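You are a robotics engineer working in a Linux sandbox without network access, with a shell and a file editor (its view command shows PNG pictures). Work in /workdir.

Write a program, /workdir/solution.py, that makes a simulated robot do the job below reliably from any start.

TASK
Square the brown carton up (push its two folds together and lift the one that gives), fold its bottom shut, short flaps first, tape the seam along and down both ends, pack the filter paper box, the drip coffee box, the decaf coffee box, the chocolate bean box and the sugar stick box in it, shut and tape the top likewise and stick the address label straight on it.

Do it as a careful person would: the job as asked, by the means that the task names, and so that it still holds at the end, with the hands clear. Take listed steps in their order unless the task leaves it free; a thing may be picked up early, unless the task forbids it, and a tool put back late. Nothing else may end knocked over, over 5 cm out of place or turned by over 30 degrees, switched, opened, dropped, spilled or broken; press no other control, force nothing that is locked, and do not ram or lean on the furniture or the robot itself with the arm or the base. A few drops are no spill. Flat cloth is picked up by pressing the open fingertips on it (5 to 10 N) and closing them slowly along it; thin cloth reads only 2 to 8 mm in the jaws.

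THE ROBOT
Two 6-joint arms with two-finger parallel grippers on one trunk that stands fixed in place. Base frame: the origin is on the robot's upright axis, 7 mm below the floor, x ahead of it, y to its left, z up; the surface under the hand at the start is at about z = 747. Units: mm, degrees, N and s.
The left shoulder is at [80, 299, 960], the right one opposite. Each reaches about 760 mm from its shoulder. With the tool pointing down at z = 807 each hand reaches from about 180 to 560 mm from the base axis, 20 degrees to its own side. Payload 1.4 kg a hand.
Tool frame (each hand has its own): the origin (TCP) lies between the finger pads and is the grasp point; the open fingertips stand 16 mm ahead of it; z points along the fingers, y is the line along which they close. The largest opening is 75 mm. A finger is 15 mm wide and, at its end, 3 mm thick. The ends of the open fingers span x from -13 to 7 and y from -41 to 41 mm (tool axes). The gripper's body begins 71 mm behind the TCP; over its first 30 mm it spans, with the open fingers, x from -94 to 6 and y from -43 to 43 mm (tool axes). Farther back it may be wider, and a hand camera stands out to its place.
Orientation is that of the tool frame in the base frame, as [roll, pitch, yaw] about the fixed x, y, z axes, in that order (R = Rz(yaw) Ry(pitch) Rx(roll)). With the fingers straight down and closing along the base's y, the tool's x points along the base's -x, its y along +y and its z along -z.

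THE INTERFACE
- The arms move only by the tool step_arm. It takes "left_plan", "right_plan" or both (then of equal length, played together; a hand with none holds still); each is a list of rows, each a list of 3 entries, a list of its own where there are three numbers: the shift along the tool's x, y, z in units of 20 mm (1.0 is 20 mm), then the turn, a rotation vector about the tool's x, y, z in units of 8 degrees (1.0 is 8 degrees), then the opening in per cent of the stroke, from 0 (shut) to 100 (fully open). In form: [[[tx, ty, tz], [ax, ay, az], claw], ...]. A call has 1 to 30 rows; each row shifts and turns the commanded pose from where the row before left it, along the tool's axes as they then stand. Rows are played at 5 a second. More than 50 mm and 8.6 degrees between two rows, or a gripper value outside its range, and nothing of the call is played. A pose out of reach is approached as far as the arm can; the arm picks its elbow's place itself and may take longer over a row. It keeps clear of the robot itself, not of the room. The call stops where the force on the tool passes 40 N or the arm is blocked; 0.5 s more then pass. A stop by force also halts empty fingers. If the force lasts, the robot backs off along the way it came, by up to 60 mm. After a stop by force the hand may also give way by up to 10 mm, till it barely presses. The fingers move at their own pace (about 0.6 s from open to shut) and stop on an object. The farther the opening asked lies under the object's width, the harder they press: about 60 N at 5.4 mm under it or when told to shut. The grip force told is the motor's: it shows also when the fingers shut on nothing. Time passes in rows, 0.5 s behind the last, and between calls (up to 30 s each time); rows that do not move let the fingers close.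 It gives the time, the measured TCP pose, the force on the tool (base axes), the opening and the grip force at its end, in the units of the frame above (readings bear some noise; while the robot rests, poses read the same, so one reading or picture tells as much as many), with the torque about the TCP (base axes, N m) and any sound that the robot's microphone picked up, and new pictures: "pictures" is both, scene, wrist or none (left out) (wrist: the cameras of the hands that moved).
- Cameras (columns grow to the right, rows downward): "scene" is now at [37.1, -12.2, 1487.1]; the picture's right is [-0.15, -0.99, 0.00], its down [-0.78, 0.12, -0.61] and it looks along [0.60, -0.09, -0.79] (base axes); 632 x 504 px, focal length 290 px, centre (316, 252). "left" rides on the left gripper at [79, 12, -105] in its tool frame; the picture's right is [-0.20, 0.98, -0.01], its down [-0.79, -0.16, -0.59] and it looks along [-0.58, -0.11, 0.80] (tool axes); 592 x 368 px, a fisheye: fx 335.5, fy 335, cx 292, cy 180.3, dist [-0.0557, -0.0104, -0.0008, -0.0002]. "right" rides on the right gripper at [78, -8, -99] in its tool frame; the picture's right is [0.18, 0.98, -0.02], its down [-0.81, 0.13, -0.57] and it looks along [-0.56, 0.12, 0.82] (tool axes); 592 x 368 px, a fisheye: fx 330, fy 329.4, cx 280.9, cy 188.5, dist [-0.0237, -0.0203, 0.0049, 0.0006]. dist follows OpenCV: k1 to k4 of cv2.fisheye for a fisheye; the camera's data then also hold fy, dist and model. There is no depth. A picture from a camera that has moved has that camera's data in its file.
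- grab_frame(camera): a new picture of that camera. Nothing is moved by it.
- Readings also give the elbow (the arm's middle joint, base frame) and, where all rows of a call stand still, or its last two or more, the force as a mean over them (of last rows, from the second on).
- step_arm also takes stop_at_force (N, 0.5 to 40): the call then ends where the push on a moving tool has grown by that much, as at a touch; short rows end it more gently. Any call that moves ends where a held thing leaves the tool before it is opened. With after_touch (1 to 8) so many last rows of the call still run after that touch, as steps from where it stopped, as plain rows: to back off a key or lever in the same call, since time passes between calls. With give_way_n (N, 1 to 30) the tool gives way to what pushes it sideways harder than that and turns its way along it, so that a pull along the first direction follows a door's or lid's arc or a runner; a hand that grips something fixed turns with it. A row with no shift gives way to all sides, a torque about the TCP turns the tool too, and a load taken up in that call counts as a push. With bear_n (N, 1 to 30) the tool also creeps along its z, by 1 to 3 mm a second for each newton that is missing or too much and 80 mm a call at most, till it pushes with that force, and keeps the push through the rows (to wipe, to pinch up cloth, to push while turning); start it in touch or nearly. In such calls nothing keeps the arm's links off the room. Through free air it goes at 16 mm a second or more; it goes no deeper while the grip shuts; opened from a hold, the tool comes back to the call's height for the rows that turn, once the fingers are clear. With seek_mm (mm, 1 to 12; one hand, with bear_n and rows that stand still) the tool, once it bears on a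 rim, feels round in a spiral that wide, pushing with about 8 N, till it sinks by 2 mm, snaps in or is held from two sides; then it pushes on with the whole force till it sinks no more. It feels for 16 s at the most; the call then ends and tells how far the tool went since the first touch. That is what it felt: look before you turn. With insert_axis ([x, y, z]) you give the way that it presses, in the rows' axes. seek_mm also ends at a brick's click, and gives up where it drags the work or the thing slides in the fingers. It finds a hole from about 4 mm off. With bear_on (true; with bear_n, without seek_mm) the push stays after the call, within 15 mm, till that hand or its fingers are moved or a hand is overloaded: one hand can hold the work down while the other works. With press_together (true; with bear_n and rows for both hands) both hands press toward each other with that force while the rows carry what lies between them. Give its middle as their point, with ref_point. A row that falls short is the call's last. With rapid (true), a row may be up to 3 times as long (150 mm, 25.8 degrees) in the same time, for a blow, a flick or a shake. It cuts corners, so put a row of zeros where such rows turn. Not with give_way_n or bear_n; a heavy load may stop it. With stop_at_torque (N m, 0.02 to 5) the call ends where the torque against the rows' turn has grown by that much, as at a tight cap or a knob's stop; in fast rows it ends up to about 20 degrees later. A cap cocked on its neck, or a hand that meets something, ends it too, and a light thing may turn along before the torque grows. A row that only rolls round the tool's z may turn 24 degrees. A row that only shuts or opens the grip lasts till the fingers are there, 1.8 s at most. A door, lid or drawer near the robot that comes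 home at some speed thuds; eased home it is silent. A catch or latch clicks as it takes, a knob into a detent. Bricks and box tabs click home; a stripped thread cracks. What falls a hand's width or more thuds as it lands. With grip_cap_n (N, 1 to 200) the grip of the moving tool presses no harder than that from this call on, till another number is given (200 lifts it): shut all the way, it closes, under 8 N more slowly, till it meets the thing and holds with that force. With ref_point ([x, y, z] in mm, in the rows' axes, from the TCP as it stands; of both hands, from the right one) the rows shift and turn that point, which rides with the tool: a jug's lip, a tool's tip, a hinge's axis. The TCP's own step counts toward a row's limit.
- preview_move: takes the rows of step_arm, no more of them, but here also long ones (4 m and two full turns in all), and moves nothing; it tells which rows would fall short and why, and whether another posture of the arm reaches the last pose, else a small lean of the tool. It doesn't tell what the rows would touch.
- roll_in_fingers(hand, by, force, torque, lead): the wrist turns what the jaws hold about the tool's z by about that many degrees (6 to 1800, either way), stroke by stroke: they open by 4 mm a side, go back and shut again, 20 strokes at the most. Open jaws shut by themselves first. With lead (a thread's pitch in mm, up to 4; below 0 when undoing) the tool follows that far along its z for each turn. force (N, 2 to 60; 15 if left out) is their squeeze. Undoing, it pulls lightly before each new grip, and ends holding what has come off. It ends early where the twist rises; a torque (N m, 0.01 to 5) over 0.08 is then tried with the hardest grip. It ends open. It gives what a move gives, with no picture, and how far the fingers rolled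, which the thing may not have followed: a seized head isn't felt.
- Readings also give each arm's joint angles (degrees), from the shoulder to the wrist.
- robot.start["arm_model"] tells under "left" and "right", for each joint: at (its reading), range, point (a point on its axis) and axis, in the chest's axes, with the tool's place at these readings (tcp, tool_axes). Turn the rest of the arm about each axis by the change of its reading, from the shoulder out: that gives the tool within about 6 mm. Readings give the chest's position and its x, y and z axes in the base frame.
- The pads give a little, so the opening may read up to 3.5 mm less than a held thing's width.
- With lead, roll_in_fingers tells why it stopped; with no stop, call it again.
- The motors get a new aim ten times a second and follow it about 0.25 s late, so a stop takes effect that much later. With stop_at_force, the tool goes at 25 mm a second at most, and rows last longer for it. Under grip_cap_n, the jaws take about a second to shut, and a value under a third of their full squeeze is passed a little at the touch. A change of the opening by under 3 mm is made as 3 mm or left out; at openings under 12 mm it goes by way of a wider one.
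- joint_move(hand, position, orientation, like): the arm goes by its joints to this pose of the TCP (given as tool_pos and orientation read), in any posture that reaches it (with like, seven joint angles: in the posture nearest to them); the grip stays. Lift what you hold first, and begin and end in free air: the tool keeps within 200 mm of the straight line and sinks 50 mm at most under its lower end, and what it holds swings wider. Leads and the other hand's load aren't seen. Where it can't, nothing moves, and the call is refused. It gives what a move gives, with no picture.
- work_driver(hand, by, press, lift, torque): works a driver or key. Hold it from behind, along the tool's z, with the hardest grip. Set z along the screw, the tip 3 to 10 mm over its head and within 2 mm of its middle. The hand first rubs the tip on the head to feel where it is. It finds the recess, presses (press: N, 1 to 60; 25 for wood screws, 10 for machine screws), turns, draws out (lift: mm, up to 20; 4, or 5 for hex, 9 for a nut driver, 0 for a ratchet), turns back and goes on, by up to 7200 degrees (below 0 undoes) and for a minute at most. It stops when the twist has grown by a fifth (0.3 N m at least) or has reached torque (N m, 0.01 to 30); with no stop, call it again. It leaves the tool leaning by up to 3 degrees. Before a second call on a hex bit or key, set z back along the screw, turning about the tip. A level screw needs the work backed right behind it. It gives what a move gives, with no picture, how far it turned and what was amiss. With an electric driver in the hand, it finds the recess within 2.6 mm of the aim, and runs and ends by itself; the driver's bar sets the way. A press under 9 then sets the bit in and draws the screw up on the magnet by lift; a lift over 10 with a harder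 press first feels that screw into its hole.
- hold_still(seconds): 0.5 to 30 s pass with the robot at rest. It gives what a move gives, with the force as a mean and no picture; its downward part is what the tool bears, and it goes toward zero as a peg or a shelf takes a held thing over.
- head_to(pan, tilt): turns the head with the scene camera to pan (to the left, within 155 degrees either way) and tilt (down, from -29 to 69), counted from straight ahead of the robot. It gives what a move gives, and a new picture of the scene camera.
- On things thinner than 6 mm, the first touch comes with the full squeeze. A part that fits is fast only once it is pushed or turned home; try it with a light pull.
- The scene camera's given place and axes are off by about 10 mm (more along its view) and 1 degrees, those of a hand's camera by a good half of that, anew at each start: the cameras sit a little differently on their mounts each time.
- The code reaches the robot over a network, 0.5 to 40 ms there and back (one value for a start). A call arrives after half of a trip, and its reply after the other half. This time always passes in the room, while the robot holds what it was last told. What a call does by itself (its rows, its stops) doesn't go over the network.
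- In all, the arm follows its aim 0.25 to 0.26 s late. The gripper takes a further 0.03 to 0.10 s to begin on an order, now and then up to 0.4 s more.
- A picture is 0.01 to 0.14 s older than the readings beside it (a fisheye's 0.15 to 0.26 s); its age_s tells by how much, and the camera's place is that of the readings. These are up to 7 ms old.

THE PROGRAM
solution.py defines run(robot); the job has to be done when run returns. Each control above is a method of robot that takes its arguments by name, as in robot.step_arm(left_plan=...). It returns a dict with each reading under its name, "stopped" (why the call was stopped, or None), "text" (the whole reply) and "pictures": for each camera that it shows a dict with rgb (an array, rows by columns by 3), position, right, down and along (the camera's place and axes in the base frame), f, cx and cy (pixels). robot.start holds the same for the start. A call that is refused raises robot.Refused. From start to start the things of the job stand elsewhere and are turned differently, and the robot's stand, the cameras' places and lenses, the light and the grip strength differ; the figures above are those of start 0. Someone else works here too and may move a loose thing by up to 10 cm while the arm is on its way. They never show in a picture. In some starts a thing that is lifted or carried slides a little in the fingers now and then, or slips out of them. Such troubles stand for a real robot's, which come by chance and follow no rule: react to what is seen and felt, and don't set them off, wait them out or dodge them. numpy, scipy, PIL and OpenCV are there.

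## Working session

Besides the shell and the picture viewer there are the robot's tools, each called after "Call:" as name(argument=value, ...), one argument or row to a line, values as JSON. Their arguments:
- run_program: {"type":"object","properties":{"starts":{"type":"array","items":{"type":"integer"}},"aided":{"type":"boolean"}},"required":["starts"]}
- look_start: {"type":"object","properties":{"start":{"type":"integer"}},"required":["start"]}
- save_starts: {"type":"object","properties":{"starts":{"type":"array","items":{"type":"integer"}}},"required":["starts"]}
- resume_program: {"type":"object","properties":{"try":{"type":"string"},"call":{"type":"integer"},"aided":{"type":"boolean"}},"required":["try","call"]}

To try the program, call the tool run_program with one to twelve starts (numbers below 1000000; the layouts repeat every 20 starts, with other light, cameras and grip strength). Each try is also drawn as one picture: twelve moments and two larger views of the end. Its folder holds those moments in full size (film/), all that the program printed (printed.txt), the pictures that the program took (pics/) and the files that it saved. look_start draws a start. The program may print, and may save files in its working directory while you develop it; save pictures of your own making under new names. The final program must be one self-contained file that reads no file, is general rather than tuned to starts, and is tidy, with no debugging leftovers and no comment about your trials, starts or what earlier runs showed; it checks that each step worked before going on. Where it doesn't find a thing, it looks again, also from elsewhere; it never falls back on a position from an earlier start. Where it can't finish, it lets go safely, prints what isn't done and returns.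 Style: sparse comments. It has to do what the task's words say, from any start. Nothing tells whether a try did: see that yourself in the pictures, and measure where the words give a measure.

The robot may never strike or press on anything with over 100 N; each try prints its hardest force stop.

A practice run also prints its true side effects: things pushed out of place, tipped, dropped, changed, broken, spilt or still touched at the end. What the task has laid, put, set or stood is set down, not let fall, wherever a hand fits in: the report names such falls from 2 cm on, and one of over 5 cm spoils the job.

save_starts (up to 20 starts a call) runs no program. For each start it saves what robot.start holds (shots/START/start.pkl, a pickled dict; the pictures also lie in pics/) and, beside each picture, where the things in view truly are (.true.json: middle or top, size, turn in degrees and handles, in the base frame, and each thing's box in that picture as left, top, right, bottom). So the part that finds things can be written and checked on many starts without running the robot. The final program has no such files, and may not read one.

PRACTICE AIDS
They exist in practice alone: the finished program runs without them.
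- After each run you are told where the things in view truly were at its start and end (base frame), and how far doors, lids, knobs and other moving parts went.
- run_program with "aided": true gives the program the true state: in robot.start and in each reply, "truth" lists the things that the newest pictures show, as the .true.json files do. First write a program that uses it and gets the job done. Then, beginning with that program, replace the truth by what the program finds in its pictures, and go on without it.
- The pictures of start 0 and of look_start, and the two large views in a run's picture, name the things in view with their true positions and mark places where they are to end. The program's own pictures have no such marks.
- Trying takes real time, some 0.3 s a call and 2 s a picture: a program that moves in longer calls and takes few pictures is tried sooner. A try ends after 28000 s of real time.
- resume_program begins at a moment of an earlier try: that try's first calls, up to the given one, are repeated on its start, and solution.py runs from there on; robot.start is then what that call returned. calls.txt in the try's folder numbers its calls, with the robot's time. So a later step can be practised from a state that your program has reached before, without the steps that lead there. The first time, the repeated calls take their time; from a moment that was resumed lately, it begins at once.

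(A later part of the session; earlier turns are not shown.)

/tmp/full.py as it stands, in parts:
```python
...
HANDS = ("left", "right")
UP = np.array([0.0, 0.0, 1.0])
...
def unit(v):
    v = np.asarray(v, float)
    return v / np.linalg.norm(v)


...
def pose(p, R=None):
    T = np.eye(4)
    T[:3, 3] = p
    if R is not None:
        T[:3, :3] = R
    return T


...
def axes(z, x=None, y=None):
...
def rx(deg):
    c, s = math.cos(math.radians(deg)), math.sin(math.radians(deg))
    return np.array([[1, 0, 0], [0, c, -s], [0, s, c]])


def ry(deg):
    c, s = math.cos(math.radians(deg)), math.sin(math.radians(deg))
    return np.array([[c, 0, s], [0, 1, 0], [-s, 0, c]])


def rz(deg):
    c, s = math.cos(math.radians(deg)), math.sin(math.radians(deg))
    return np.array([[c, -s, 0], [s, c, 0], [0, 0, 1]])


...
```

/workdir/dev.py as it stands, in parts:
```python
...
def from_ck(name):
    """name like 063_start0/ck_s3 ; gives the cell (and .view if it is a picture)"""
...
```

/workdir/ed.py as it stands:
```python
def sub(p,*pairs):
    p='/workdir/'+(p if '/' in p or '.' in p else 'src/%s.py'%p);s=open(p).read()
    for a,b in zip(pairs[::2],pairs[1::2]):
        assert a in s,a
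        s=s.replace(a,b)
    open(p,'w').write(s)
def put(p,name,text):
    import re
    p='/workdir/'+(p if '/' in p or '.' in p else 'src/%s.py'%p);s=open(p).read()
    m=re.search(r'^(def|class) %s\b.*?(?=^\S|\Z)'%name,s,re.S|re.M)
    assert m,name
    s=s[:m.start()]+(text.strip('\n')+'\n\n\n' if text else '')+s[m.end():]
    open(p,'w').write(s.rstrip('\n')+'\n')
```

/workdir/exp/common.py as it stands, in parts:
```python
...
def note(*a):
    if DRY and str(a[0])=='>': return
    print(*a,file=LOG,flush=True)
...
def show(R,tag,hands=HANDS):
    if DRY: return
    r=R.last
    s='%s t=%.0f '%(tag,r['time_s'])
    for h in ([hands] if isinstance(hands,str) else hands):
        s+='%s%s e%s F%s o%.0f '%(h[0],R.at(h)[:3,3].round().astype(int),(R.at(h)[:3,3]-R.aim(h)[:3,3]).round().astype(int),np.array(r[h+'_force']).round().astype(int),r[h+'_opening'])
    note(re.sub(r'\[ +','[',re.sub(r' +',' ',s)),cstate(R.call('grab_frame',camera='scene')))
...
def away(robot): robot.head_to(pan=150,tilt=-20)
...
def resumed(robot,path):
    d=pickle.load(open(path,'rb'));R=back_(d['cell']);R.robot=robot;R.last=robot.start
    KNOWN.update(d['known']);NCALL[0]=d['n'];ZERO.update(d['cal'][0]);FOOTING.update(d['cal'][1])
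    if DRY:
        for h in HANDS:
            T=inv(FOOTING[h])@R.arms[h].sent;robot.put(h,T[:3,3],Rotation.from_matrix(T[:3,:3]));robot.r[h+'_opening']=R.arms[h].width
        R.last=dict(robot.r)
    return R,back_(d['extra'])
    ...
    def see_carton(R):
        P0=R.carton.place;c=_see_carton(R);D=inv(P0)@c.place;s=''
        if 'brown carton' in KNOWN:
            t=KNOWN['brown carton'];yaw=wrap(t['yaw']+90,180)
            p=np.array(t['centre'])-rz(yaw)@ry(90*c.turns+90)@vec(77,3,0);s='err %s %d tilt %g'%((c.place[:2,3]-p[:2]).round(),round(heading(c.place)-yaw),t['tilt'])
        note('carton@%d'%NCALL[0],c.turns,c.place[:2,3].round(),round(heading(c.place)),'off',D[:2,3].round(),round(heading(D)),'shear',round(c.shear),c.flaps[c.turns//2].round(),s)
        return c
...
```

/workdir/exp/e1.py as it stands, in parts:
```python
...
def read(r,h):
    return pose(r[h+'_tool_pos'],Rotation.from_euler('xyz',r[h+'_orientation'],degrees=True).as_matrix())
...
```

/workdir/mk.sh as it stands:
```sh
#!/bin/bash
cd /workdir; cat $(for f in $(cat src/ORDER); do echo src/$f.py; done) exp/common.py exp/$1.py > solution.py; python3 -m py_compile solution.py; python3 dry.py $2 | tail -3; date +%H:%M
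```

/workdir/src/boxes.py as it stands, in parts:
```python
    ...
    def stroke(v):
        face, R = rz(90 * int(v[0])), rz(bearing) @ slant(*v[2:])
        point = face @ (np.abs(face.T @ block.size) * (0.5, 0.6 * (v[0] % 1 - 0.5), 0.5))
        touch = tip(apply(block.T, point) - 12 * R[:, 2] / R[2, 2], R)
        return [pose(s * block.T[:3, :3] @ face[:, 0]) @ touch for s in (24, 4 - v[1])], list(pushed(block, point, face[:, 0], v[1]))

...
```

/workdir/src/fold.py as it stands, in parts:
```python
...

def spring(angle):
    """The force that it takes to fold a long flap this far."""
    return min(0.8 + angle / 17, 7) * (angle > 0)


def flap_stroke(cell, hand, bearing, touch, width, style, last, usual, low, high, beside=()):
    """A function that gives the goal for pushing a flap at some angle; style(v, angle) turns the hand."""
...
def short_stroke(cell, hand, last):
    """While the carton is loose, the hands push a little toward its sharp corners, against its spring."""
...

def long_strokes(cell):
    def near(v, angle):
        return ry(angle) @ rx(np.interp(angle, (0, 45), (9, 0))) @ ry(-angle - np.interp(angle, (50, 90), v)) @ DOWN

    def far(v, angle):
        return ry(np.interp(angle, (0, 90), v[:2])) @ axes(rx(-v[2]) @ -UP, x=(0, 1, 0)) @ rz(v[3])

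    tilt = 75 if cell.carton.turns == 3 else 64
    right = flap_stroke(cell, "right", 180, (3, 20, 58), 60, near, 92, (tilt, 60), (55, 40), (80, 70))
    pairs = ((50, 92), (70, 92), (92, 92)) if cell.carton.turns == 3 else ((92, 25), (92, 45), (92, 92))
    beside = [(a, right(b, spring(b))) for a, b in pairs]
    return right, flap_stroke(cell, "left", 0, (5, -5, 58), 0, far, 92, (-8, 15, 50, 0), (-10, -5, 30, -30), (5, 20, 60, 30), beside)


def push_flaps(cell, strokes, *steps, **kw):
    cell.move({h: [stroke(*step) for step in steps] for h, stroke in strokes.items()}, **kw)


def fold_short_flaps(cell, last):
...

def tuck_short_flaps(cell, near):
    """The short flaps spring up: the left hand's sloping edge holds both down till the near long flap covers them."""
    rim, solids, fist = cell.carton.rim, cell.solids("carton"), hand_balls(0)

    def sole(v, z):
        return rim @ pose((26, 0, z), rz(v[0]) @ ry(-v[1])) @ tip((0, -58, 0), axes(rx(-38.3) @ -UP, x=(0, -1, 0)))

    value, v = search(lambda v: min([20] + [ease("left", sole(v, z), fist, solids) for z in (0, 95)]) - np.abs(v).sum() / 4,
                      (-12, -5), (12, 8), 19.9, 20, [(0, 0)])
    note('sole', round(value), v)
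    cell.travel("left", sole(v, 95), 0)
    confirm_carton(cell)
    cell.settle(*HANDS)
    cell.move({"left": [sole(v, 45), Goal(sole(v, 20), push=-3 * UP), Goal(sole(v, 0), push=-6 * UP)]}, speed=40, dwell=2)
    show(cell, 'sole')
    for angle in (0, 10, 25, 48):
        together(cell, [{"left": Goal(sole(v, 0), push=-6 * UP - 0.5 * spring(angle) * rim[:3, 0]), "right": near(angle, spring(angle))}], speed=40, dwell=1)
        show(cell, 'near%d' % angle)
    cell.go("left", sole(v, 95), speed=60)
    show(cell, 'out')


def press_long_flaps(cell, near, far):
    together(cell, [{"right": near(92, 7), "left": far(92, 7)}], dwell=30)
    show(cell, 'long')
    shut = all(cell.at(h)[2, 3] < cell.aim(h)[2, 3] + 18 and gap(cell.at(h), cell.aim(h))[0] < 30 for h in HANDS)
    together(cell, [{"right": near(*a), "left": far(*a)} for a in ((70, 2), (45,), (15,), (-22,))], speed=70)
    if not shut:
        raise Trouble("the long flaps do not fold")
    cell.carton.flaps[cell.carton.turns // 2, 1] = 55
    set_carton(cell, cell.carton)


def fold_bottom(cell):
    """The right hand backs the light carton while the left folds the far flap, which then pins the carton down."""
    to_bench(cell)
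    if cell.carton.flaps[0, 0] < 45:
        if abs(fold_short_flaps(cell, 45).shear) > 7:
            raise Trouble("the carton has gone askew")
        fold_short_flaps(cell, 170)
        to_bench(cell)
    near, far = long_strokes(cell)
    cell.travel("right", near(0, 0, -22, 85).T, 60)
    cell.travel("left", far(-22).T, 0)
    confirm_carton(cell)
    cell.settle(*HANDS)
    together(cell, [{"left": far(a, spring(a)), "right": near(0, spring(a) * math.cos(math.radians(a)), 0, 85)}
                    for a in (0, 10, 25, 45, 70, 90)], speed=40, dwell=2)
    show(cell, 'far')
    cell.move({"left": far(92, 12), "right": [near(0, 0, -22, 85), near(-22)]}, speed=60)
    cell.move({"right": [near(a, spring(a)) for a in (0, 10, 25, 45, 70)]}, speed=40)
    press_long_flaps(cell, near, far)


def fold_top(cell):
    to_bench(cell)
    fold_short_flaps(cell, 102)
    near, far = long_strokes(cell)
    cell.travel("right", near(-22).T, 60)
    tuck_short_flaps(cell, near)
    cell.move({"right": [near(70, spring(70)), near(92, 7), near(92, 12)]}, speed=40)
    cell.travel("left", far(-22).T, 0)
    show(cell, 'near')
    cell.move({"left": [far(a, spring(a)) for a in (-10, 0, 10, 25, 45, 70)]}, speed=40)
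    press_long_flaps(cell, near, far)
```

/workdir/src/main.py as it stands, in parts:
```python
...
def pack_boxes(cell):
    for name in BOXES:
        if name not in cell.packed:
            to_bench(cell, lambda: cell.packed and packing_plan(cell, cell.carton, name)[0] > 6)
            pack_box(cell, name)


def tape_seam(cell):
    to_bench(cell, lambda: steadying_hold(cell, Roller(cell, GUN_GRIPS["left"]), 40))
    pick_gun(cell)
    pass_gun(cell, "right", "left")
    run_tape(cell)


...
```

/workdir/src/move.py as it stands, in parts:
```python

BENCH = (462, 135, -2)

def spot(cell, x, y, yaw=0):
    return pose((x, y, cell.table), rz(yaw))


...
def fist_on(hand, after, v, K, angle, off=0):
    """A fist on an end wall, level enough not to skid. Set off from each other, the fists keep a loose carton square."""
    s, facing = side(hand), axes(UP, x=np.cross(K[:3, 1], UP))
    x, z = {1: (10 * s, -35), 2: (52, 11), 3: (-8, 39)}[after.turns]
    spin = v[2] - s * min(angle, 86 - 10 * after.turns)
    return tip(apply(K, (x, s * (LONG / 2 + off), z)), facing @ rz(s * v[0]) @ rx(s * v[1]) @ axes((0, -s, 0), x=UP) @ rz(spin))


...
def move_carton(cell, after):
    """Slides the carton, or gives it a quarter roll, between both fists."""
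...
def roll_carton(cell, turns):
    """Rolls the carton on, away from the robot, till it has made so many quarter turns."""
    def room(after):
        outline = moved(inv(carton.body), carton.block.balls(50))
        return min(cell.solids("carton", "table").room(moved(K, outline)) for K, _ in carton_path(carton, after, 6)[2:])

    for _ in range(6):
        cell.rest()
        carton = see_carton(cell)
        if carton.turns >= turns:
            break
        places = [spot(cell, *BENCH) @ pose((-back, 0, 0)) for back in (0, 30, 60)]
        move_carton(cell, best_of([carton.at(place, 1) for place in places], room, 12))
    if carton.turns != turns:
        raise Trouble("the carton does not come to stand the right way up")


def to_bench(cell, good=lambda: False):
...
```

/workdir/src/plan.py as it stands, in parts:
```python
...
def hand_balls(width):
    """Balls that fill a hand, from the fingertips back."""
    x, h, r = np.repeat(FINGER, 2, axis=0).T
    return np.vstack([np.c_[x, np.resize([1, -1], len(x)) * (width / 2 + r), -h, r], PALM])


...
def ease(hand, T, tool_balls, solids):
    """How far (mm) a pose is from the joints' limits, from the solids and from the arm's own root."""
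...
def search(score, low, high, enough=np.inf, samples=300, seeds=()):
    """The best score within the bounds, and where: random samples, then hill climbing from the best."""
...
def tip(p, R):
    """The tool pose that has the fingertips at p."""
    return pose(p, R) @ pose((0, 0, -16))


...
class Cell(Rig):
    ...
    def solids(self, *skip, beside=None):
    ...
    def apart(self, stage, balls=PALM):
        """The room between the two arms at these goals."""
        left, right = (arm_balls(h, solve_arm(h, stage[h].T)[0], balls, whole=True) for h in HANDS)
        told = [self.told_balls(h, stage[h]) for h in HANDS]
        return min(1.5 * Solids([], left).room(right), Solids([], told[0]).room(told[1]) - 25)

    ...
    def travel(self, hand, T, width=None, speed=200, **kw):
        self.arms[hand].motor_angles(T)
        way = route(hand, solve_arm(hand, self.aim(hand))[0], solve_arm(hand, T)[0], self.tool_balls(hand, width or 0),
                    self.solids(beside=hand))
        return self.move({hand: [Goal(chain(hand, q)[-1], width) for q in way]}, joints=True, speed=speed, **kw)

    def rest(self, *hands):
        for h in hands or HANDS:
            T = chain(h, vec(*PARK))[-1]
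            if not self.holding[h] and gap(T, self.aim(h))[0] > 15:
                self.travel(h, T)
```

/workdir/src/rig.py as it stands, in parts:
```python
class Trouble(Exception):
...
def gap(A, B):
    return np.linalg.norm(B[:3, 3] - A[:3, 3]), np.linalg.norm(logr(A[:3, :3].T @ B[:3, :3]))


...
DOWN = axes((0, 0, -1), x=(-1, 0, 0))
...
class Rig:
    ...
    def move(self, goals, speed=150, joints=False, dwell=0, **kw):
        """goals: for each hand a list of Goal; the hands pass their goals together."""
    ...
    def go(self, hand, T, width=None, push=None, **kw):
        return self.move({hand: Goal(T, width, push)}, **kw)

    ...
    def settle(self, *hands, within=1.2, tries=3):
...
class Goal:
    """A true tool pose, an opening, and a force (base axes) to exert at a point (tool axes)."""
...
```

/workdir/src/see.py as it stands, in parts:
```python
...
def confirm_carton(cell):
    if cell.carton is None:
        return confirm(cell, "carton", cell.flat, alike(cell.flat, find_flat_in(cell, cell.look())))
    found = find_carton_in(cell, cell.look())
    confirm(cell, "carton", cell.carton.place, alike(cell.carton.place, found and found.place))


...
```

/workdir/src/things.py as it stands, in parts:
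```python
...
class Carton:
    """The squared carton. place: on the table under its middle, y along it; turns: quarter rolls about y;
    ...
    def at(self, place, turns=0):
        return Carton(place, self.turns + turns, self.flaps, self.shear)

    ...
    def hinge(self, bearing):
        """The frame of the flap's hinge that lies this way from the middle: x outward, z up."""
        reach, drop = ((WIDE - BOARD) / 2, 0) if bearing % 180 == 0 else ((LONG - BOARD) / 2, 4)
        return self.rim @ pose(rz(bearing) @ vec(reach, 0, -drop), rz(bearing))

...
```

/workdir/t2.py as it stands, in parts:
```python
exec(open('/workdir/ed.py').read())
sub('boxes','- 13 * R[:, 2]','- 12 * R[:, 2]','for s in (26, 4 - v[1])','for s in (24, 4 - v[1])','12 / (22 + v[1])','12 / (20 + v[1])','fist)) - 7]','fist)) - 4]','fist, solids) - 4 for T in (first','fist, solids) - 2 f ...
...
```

```bash
cd /workdir && cat > /tmp/e.py <<'E'
exec(open('/workdir/ed.py').read())
put('fold','spring','''def spring(angle):
    """The force that it takes to fold a long flap this far."""
    return np.interp(angle, (0, 10, 20, 30, 90), (0, 3, 4.5, 5.5, 7))
''')
put('fold','long_strokes','''def long_strokes(cell):
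    def near(v, angle):
        return ry(angle) @ rx(np.interp(angle, (0, 45), (v[2], 0))) @ ry(-angle - np.interp(angle, (50, 90), v[:2])) @ DOWN

    def far(v, angle):
        return ry(np.interp(angle, (0, 90), v[:2])) @ axes(rx(-v[2]) @ -UP, x=(0, 1, 0)) @ rz(v[3])

    tilt = 75 if cell.carton.turns == 3 else 64
    right = flap_stroke(cell, "right", 180, (3, 5, 58), 70, near, 92, (tilt, 60, 0), (55, 40, 0), (80, 70, 12))
    beside = [(a, right(b, spring(b))) for a, b in ((25, 25), (50, 50), (70, 92), (92, 92))]
    return right, flap_stroke(cell, "left", 0, (5, 0, 58), 0, far, 92, (-8, 15, 50, 0), (-10, -5, 30, -30), (5, 20, 60, 30), beside)
''')
sub('move','min(angle, 86 - 10 * after.turns)','min(angle, spun)','x, z = {1: (10 * s, -35), 2: (52, 11), 3: (-8, 39)}[after.turns]','x, z, spun = {1: (10 * s, -35, 52), 2: (52, 11, 66), 3: (-8, 39, 56)}[after.turns]')
E
python3 /tmp/e.py; cat > exp/x1.py <<'E'
def crease(cell, strokes, angles):
    extra = {h: 0.0 for h in strokes}
    for angle in angles:
        for _ in range(5):
            goals = {h: stroke(angle, spring(angle) + extra[h]) for h, stroke in strokes.items()}
            cell.move(goals, speed=40, dwell=1)
            lags = {h: unit(g.push[:3]) @ (g.T - cell.at(h))[:3, 3] for h, g in goals.items()}
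            show(cell, 'a%d x%s lag%s' % (angle, np.array(list(extra.values())), np.round(list(lags.values()))))
            extra = {h: np.clip(extra[h] + 0.1 * (lags[h] - 2), -2, 4) for h in strokes}
            if max(lags.values()) < 7:
                break
def run(robot):
    cell,_=resumed(robot,'/workdir/runs/071_start12/ck_v250.pkl')
    try:
        see_carton(cell)
        near, far = long_strokes(cell)
        cell.travel("right", near(-22).T, 70)
        cell.travel("left", far(-22).T, 0)
        cell.settle(*HANDS)
        S={'left':far,'right':near}
        push_flaps(cell,S,(0,),speed=40);show(cell,'touch')
        crease(cell,S,(10,20,32,45,60,75,90))
        press_long_flaps(cell,near,far)
        cell.rest();see_carton(cell)
    except Exception: note('CRASH',traceback.format_exc()[-900:])
    away(robot)
E
./mk.sh x1 12; grep -E "flap|tight|CRASH" /tmp/dry_start12/log.txt
```

```text
  tight 28 run:2519 rest:836 travel:830
  tight 28 run:2519 rest:836 travel:830
dry ok
07:03
flap 180 25 [64. 60.  0.]
flap 0 23 [-10.  11.  59.   8.]
  tight 24 <module>:21 run:2513 travel:830
  tight 14 <module>:21 run:2516 push_flaps:1598
  tight 24 <module>:21 run:2517 crease:2501
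  tight 15 run:2518 press_long_flaps:1641 together:1351
  tight 28 run:2519 rest:836 travel:830
```

Call:
resume_program(
  try="071_start12",
  call=250,
  aided=true,
)

```text
start 12: the program ran to its end; ended at 572 s after 33 calls; force stops 0; side effects: none; picture: runs/073_start12/film.png
truly, at the start (base frame, mm): brown carton middle [280.0, 79.0, 743.0], turned -79.0 degrees; filter paper box middle [360.0, 432.0, 756.0], turned 28.0 degrees; brown carton inside top [236.0, 70.0, 820.0], turned -79.0 degrees; drip coffee box middle [377.0, 313.0, 762.0], turned -94.0 degrees; decaf coffee box middle [479.0, 166.0, 762.0], turned 111.0 degrees; chocolate bean box middle [286.0, 245.0, 759.0], turned -6.0 degrees; sugar stick box middle [581.0, 259.0, 757.0], turned -60.0 degrees; address label middle [305.0, -480.0, 817.0], turned -111.0 degrees; brown carton back wall middle [310.0, -68.0, 753.0], turned to 178.0 degrees (shut 90.0, open 0.0); brown carton back bottom flap middle [223.0, -86.0, 753.0], turned to 0.0 degrees (shut 90.0, open 0.0); brown carton back top flap middle [397.0, -51.0, 753.0], turned to 0.0 degrees (shut 90.0, open 0.0); brown carton front bottom flap middle [193.0, 61.0, 743.0], turned to 0.0 degrees (shut 90.0, open 0.0); brown carton left top flap middle [356.0, 130.0, 750.0], turned to 0.0 degrees (shut 90.0, open 0.0); brown carton left wall middle [273.0, 113.0, 750.0], turned to 2.0 degrees (shut 90.0, open 0.0); brown carton left bottom flap middle [190.0, 96.0, 750.0], turned to 0.0 degrees (shut 90.0, open 0.0); brown carton front top flap middle [367.0, 96.0, 743.0], turned to 0.0 degrees (shut 90.0, open 0.0)
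truly, at the end (base frame, mm): brown carton middle [388.0, 131.0, 868.0], turned -88.0 degrees; filter paper box middle [360.0, 432.0, 756.0], turned 28.0 degrees; drip coffee box middle [438.0, 379.0, 762.0], turned 25.0 degrees; decaf coffee box middle [254.0, 460.0, 762.0], turned -94.0 degrees; chocolate bean box middle [541.0, 430.0, 759.0], turned -75.0 degrees; sugar stick box middle [441.0, 482.0, 757.0], turned -65.0 degrees; address label middle [305.0, -480.0, 817.0], turned -111.0 degrees; label feeder middle [336.0, -492.0, 779.0], turned -111.0 degrees; red tape gun middle [381.0, -294.0, 771.0], turned -15.0 degrees; brown carton left wall middle [460.0, 246.0, 868.0], turned to 90.3 degrees (shut 90.0, open 0.0); brown carton left bottom flap middle [462.0, 209.0, 909.0], turned to 98.9 degrees (shut 90.0, open 0.0); slate coaster middle [361.0, 719.0, 746.0], turned -28.0 degrees; brown carton left top flap middle [460.0, 247.0, 783.0], turned to -0.3 degrees (shut 90.0, open 0.0); brown carton front bottom flap middle [418.0, 132.0, 942.0], turned to 52.9 degrees (shut 90.0, open 0.0); riser knob middle [382.0, -783.0, 751.0], turned -94.0 degrees; brown carton front top flap middle [388.0, 131.0, 779.0], turned to 0.1 degrees (shut 90.0, open 0.0)
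truly, parts that move: brown carton back wall turns from 90 (shut) to 0 (open) degrees: 178 at the start, 87.6 to 178 on the way, 89.7 at the end; brown carton back bottom flap turns from 90 (shut) to 0 (open) degrees: 0 at the start, 0 to 90.8 on the way, 52.9 at the end; brown carton back top flap turns from 90 (shut) to 0 (open) degrees: 0 at the start, 0 to 0 on the way, 0 at the end; brown carton front bottom flap turns from 90 (shut) to 0 (open) degrees: 0 at the start, -1.5 to 90.9 on the way, 52.9 at the end; brown carton left top flap turns from 90 (shut) to 0 (open) degrees: 0 at the start, -0.3 to 0 on the way, -0.3 at the end; brown carton left wall turns from 90 (shut) to 0 (open) degrees: 2 at the start, 2 to 92.4 on the way, 90.3 at the end; brown carton left bottom flap turns from 90 (shut) to 0 (open) degrees: 0 at the start, 0 to 99 on the way, 98.9 at the end; brown carton front top flap turns from 90 (shut) to 0 (open) degrees: 0 at the start, -1.9 to 0.4 on the way, 0.1 at the end
```

```bash
cd /workdir && ./lg 073 12 0 | sed -E 's/ t=[0-9]+//; s/ o[0-9]+//g; s/ lbf.*//; s/ t90//; s/ bw=9[0-3]//' | head -40
```

```text
carton@251 1 [466 129] 0 off [4 -6] 2 shear 0 [90 7] err [3 2] 0
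 tight 29 _run_code:88 <module>:75 run:2514
 tight 29 _run_code:88 <module>:75 run:2514
 tight 29 _run_code:88 <module>:75 run:2514
 tight 29 <module>:75 run:2516 push_flaps:1598
touch l[549 139 988] e[3 -3 0] F[2 0 1] r[367 124 982] e[-5 1 -4] F[-2 -1 0] C[383 130 868] y-89 bw=89
a10 x[0 0] lag[-1 4] l[536 139 987] e[0 -3 -1] F[5 1 1] r[378 126 984] e[-5 3 -2] F[-5 -2 0] C[384 130 868] y-88 bbf=11 bw=89 fbf=10 
a20 x[-0.3 0.2] lag[1 6] l[528 140 985] e[1 -3 -1] F[6 1 2] r[385 129 980] e[-7 6 -3] F[-6 -2 1] C[386 130 868] y-88 bbf=17 fbf
a32 x[-0.4 0.6] lag[3 3] l[520 140 982] e[4 -2 0] F[5 0 0] r[395 130 971] e[-8 6 -7] F[-8 -2 2] C[387 131 868] y-88 bbf=24 fbf=
a45 x[-0.3 0.7] lag[12 4] l[518 140 980] e[12 -2 5] F[5 1 5] r[404 130 967] e[-10 7 -4] F[-7 0 5] C[389 131 868] y-88 bbf=28 fb
a45 x[0.7 0.9] lag[4 2] l[511 140 975] e[6 -2 0] F[6 0 4] r[406 130 966] e[-8 7 -5] F[-8 -1 5] C[389 131 868] y-88 bbf=37 fbf=4
a60 x[0.9 0.9] lag[-2 -1] l[499 140 959] e[3 -2 -4] F[3 -1 5] r[416 131 955] e[-8 7 -5] F[-5 -3 6] C[390 131 868] y-88 bbf=60 f
a75 x[0.5 0.6] lag[-10 -10] l[485 142 941] e[-4 0 -9] F[-2 -1 4] r[431 124 936] e[1 1 -10] F[-2 -2 6] C[388 131 868] y-88 bbf=84 bw=9
a90 x[-0.7 -0.6] lag[-2 0] l[488 140 933] e[1 -2 -2] F[-3 0 5] r[432 125 932] e[-1 1 0] F[-1 -1 7] C[388 131 868] y-88 bbf=91 f
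long l[489 139 932] e[2 -2 -1] F[0 0 7] r[433 125 931] e[0 2 1] F[0 1 9] C[388 131 868] y-88 bbf=91 fbf=91
 tight 30 run:2518 press_long_flaps:1641 together:1351
carton@282 1 [464 130] 3 off [-2 1] 3 shear 0 [90 55] err [-1 -1] 1
```

```bash
cd /workdir
cat > /tmp/e.py <<'E'
exec(open('/workdir/ed.py').read())
sub('fold','((25, 25), (50, 50), (70, 92), (92, 92))','((-18, -18), (25, 25), (70, 92), (92, 92))')
E
python3 /tmp/e.py; cat > /tmp/t1.py <<'E'
exec(open('/workdir/dev.py').read())
c=from_ck('071_start12/ck_v250')
note=lambda *a:None
for turns in (1,3):
 for b in ((462,135,-2),(462,125,0),(462,120,4),(462,100,4),(462,100,8),(462,80,4),(475,120,4),(450,120,4)):
  c.carton=Carton(spot(c,*b),turns)
  try:
    near,far=long_strokes(c)
    A=(-18,0,25,50,70,92)
    S=c.solids('carton')
    ss={h:short_stroke(c,h,170 if turns==1 else 102) for h in HANDS}
    print(turns,b,[round(c.apart({'left':far(a,spring(a)),'right':near(a,spring(a))})+25) for a in A],round(min(ease('left',far(a).T,hand_balls(0),S) for a in A)),round(min(ease('right',near(a).T,hand_balls(70),S) for a in A)),[round(min(ease(h,ss[h](a).T,hand_balls(0),S) for a in np.linspace(-22,170 if turns==1 else 102,6))) for h in HANDS])
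  except Trouble as t: print(turns,b,t)
E
python3 /tmp/t1.py
```

```text
1 (462, 135, -2) [21, 17, 34, 49, 47, 56] 7 36 [17, 25]
1 (462, 125, 0) [34, 36, 53, 55, 50, 60] 26 36 [18, 27]
1 (462, 120, 4) [50, 56, 66, 48, 45, 59] 35 36 [18, 26]
1 (462, 100, 4) [63, 69, 72, 49, 45, 59] 35 36 [25, 44]
1 (462, 100, 8) [88, 95, 73, 50, 46, 60] 54 38 [26, 38]
1 (462, 80, 4) [76, 83, 73, 49, 45, 59] 35 36 [26, 61]
1 (475, 120, 4) [52, 60, 66, 48, 45, 60] 31 46 [21, 25]
1 (450, 120, 4) [49, 56, 66, 46, 44, 59] 47 31 [18, 39]
3 (462, 135, -2) [44, 53, 72, 74, 58, 58] 42 30 [17, 58]
3 (462, 125, 0) [65, 73, 90, 75, 58, 59] 58 30 [17, 58]
3 (462, 120, 4) [96, 102, 98, 75, 59, 60] 81 30 [20, 58]
3 (462, 100, 4) [110, 116, 99, 75, 59, 60] 81 30 [25, 47]
3 (462, 100, 8) [133, 138, 98, 74, 59, 62] 99 31 [27, 51]
3 (462, 80, 4) [123, 129, 99, 75, 59, 60] 80 30 [27, 29]
3 (475, 120, 4) [83, 92, 90, 67, 56, 61] 62 37 [21, 58]
3 (450, 120, 4) [94, 103, 98, 75, 59, 60] 89 19 [18, 58]
```

```bash
cd /workdir && cat > /tmp/e.py <<'E'
exec(open('/workdir/ed.py').read())
put('fold','tuck_short_flaps','''def crease(cell, strokes, angles, steady=lambda push: {}):
    """Folds long flaps step by step, harder where one lags: a fingertip that runs ahead slides down to the hinge."""
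    extra = dict.fromkeys(strokes, 0.0)
    for angle in angles:
        for _ in range(5):
            goals = {h: stroke(angle, spring(angle) + extra[h]) for h, stroke in strokes.items()}
            cell.move({**goals, **steady(sum(g.push[:3] for g in goals.values()) * (1, 1, 0))}, speed=40, dwell=1)
            lags = {h: unit(g.push[:3]) @ (g.T - cell.at(h))[:3, 3] for h, g in goals.items()}
            show(cell, '>a%d x%s lag%s' % (angle, np.array(list(extra.values())), np.round(list(lags.values()))))
            extra = {h: np.clip(extra[h] + 0.1 * (lags[h] - 2), -1, 4) for h in strokes}
            if max(lags.values()) < 7:
                break


def tuck_short_flaps(cell, near):
    """The short flaps spring up: the left hand's sloping edge holds both down till the near long flap covers them."""
    rim, solids, fist = cell.carton.rim, cell.solids("carton"), hand_balls(0)

    def sole(v, z):
        return rim @ pose((26, 0, z), rz(v[0]) @ ry(-v[1])) @ tip((0, -58, 0), axes(rx(-38.3) @ -UP, x=(0, -1, 0)))

    value, v = search(lambda v: min([20] + [ease("left", sole(v, z), fist, solids) for z in (0, 95)]) - np.abs(v).sum() / 4,
                      (-12, -5), (12, 8), 19.9, 20, [(0, 0)])
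    note('sole', round(value), v)
    cell.travel("left", sole(v, 95), 0)
    confirm_carton(cell)
    cell.settle(*HANDS)
    cell.move({"left": [sole(v, 45), Goal(sole(v, 20), push=-3 * UP), Goal(sole(v, -3), push=-9 * UP)]}, speed=40, dwell=2)
    show(cell, 'sole')
    cell.move({"right": near(0)}, speed=40)
    crease(cell, {"right": near}, (10, 20, 32, 42, 50), lambda push: {"left": Goal(sole(v, -3), push=-9 * UP - 0.6 * push)})
    show(cell, 'near50')
    cell.go("left", sole(v, 95), speed=60)
    show(cell, 'out')
''')
put('fold','fold_bottom','''def fold_bottom(cell):
    to_bench(cell, FOLDING)
    if cell.carton.flaps[0, 0] < 45:
        if abs(fold_short_flaps(cell, 45).shear) > 7:
            raise Trouble("the carton has gone askew")
        fold_short_flaps(cell, 170)
        to_bench(cell, FOLDING)
    near, far = long_strokes(cell)
    strokes = {"right": near, "left": far}
    for h, stroke in strokes.items():
        cell.travel(h, stroke(-18).T, stroke(-18).width)
    confirm_carton(cell)
    cell.settle(*HANDS)
    push_flaps(cell, strokes, (0,), speed=40)
    crease(cell, strokes, (10, 20, 32, 45, 60, 75))
    press_long_flaps(cell, near, far)
''')
put('fold','fold_top','''def fold_top(cell):
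    to_bench(cell, FOLDING)
    fold_short_flaps(cell, 102)
    near, far = long_strokes(cell)
    cell.travel("right", near(-18).T, near(-18).width)
    tuck_short_flaps(cell, near)
    cell.move({"right": [near(70, spring(70)), near(92, 7), near(92, 12)]}, speed=40)
    cell.travel("left", far(-18).T, 0)
    show(cell, 'near')
    cell.move({"left": far(0)}, speed=40)
    crease(cell, {"left": far}, (10, 20, 32, 45, 60, 75))
    press_long_flaps(cell, near, far)
''')
sub('fold','(15,), (-22,))], speed=70)','(15,), (-18,))], speed=70)')
sub('move','BENCH = (462, 135, -2)','BENCH, FOLDING = (462, 135, -2), (460, 115, 5)',
'places = [spot(cell, *BENCH) @','places = [spot(cell, *(BENCH if carton.turns else FOLDING)) @')
put('move','to_bench','''def to_bench(cell, where=BENCH, good=lambda: False):
    bench, slack = spot(cell, *where), (9, 3, 9) if where == BENCH else (15, 4, 9)
    for attempt in range(4):
        cell.rest()
        carton = see_carton(cell)
        if attempt == 3 or np.all(np.less((*gap(carton.place, bench), abs(carton.shear)), slack)) or good():
            return
        move_carton(cell, carton.at(bench))
''')
sub('main','to_bench(cell, lambda: cell.packed','to_bench(cell, BENCH, lambda: cell.packed','to_bench(cell, lambda: steadying','to_bench(cell, BENCH, lambda: steadying')
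E
python3 /tmp/e.py; ./mk.sh full 12; grep -E "tight|TROUBLE|CRASH|GAVE|fist|flap" /tmp/dry_start12/log.txt | cut -c1-100 | paste -sd'|' | cut -c1-1500
```

```text
STEP 11 END call 390
STEP 11 END call 390
dry ok
07:06
  fist left 18 [ 20.   9. 102.]|  fist right 19 [  18.    5. -128.]|flap 90.0 21 [21. 12.  0.]|flap -90.0 25 [16. 12.  0.]|flap 90.0 21 [21. 12.  0.]|flap -90.0 25 [16. 12.  0.]|flap 180 25 [64. 60.  0.]|flap 0 25 [-8. 15. 50.  0.]|  fist left 18 [ 20.  10. 123.]|  fist right 20 [ 21.   3. 155.]|  fist left 18 [ 20.   9. 136.]|  fist right 18 [ 18.   6. 165.]|  fist left 4 [ 32.  12. 135.]|  fist right 18 [  20.    9. -121.]|  fist left 18 [20. 10. 92.]|  fist right 18 [ 19.   7. 134.]|flap 90.0 21 [21. 12.  0.]|flap -90.0 25 [16. 12.  0.]|flap 180 23 [80. 60.  0.]|flap 0 25 [-8. 15. 50.  0.]|  fist left 18 [20. 10. 92.]|  fist right 18 [ 19.   7. 134.]|  tight 25 persist:2372 tape_seam:2335 run_tape:1881|  tight 26 tape_seam:2335 run_tape:1882 lead:1779|  tight 32 tape_seam:2335 run_tape:1883 lead:1779
```

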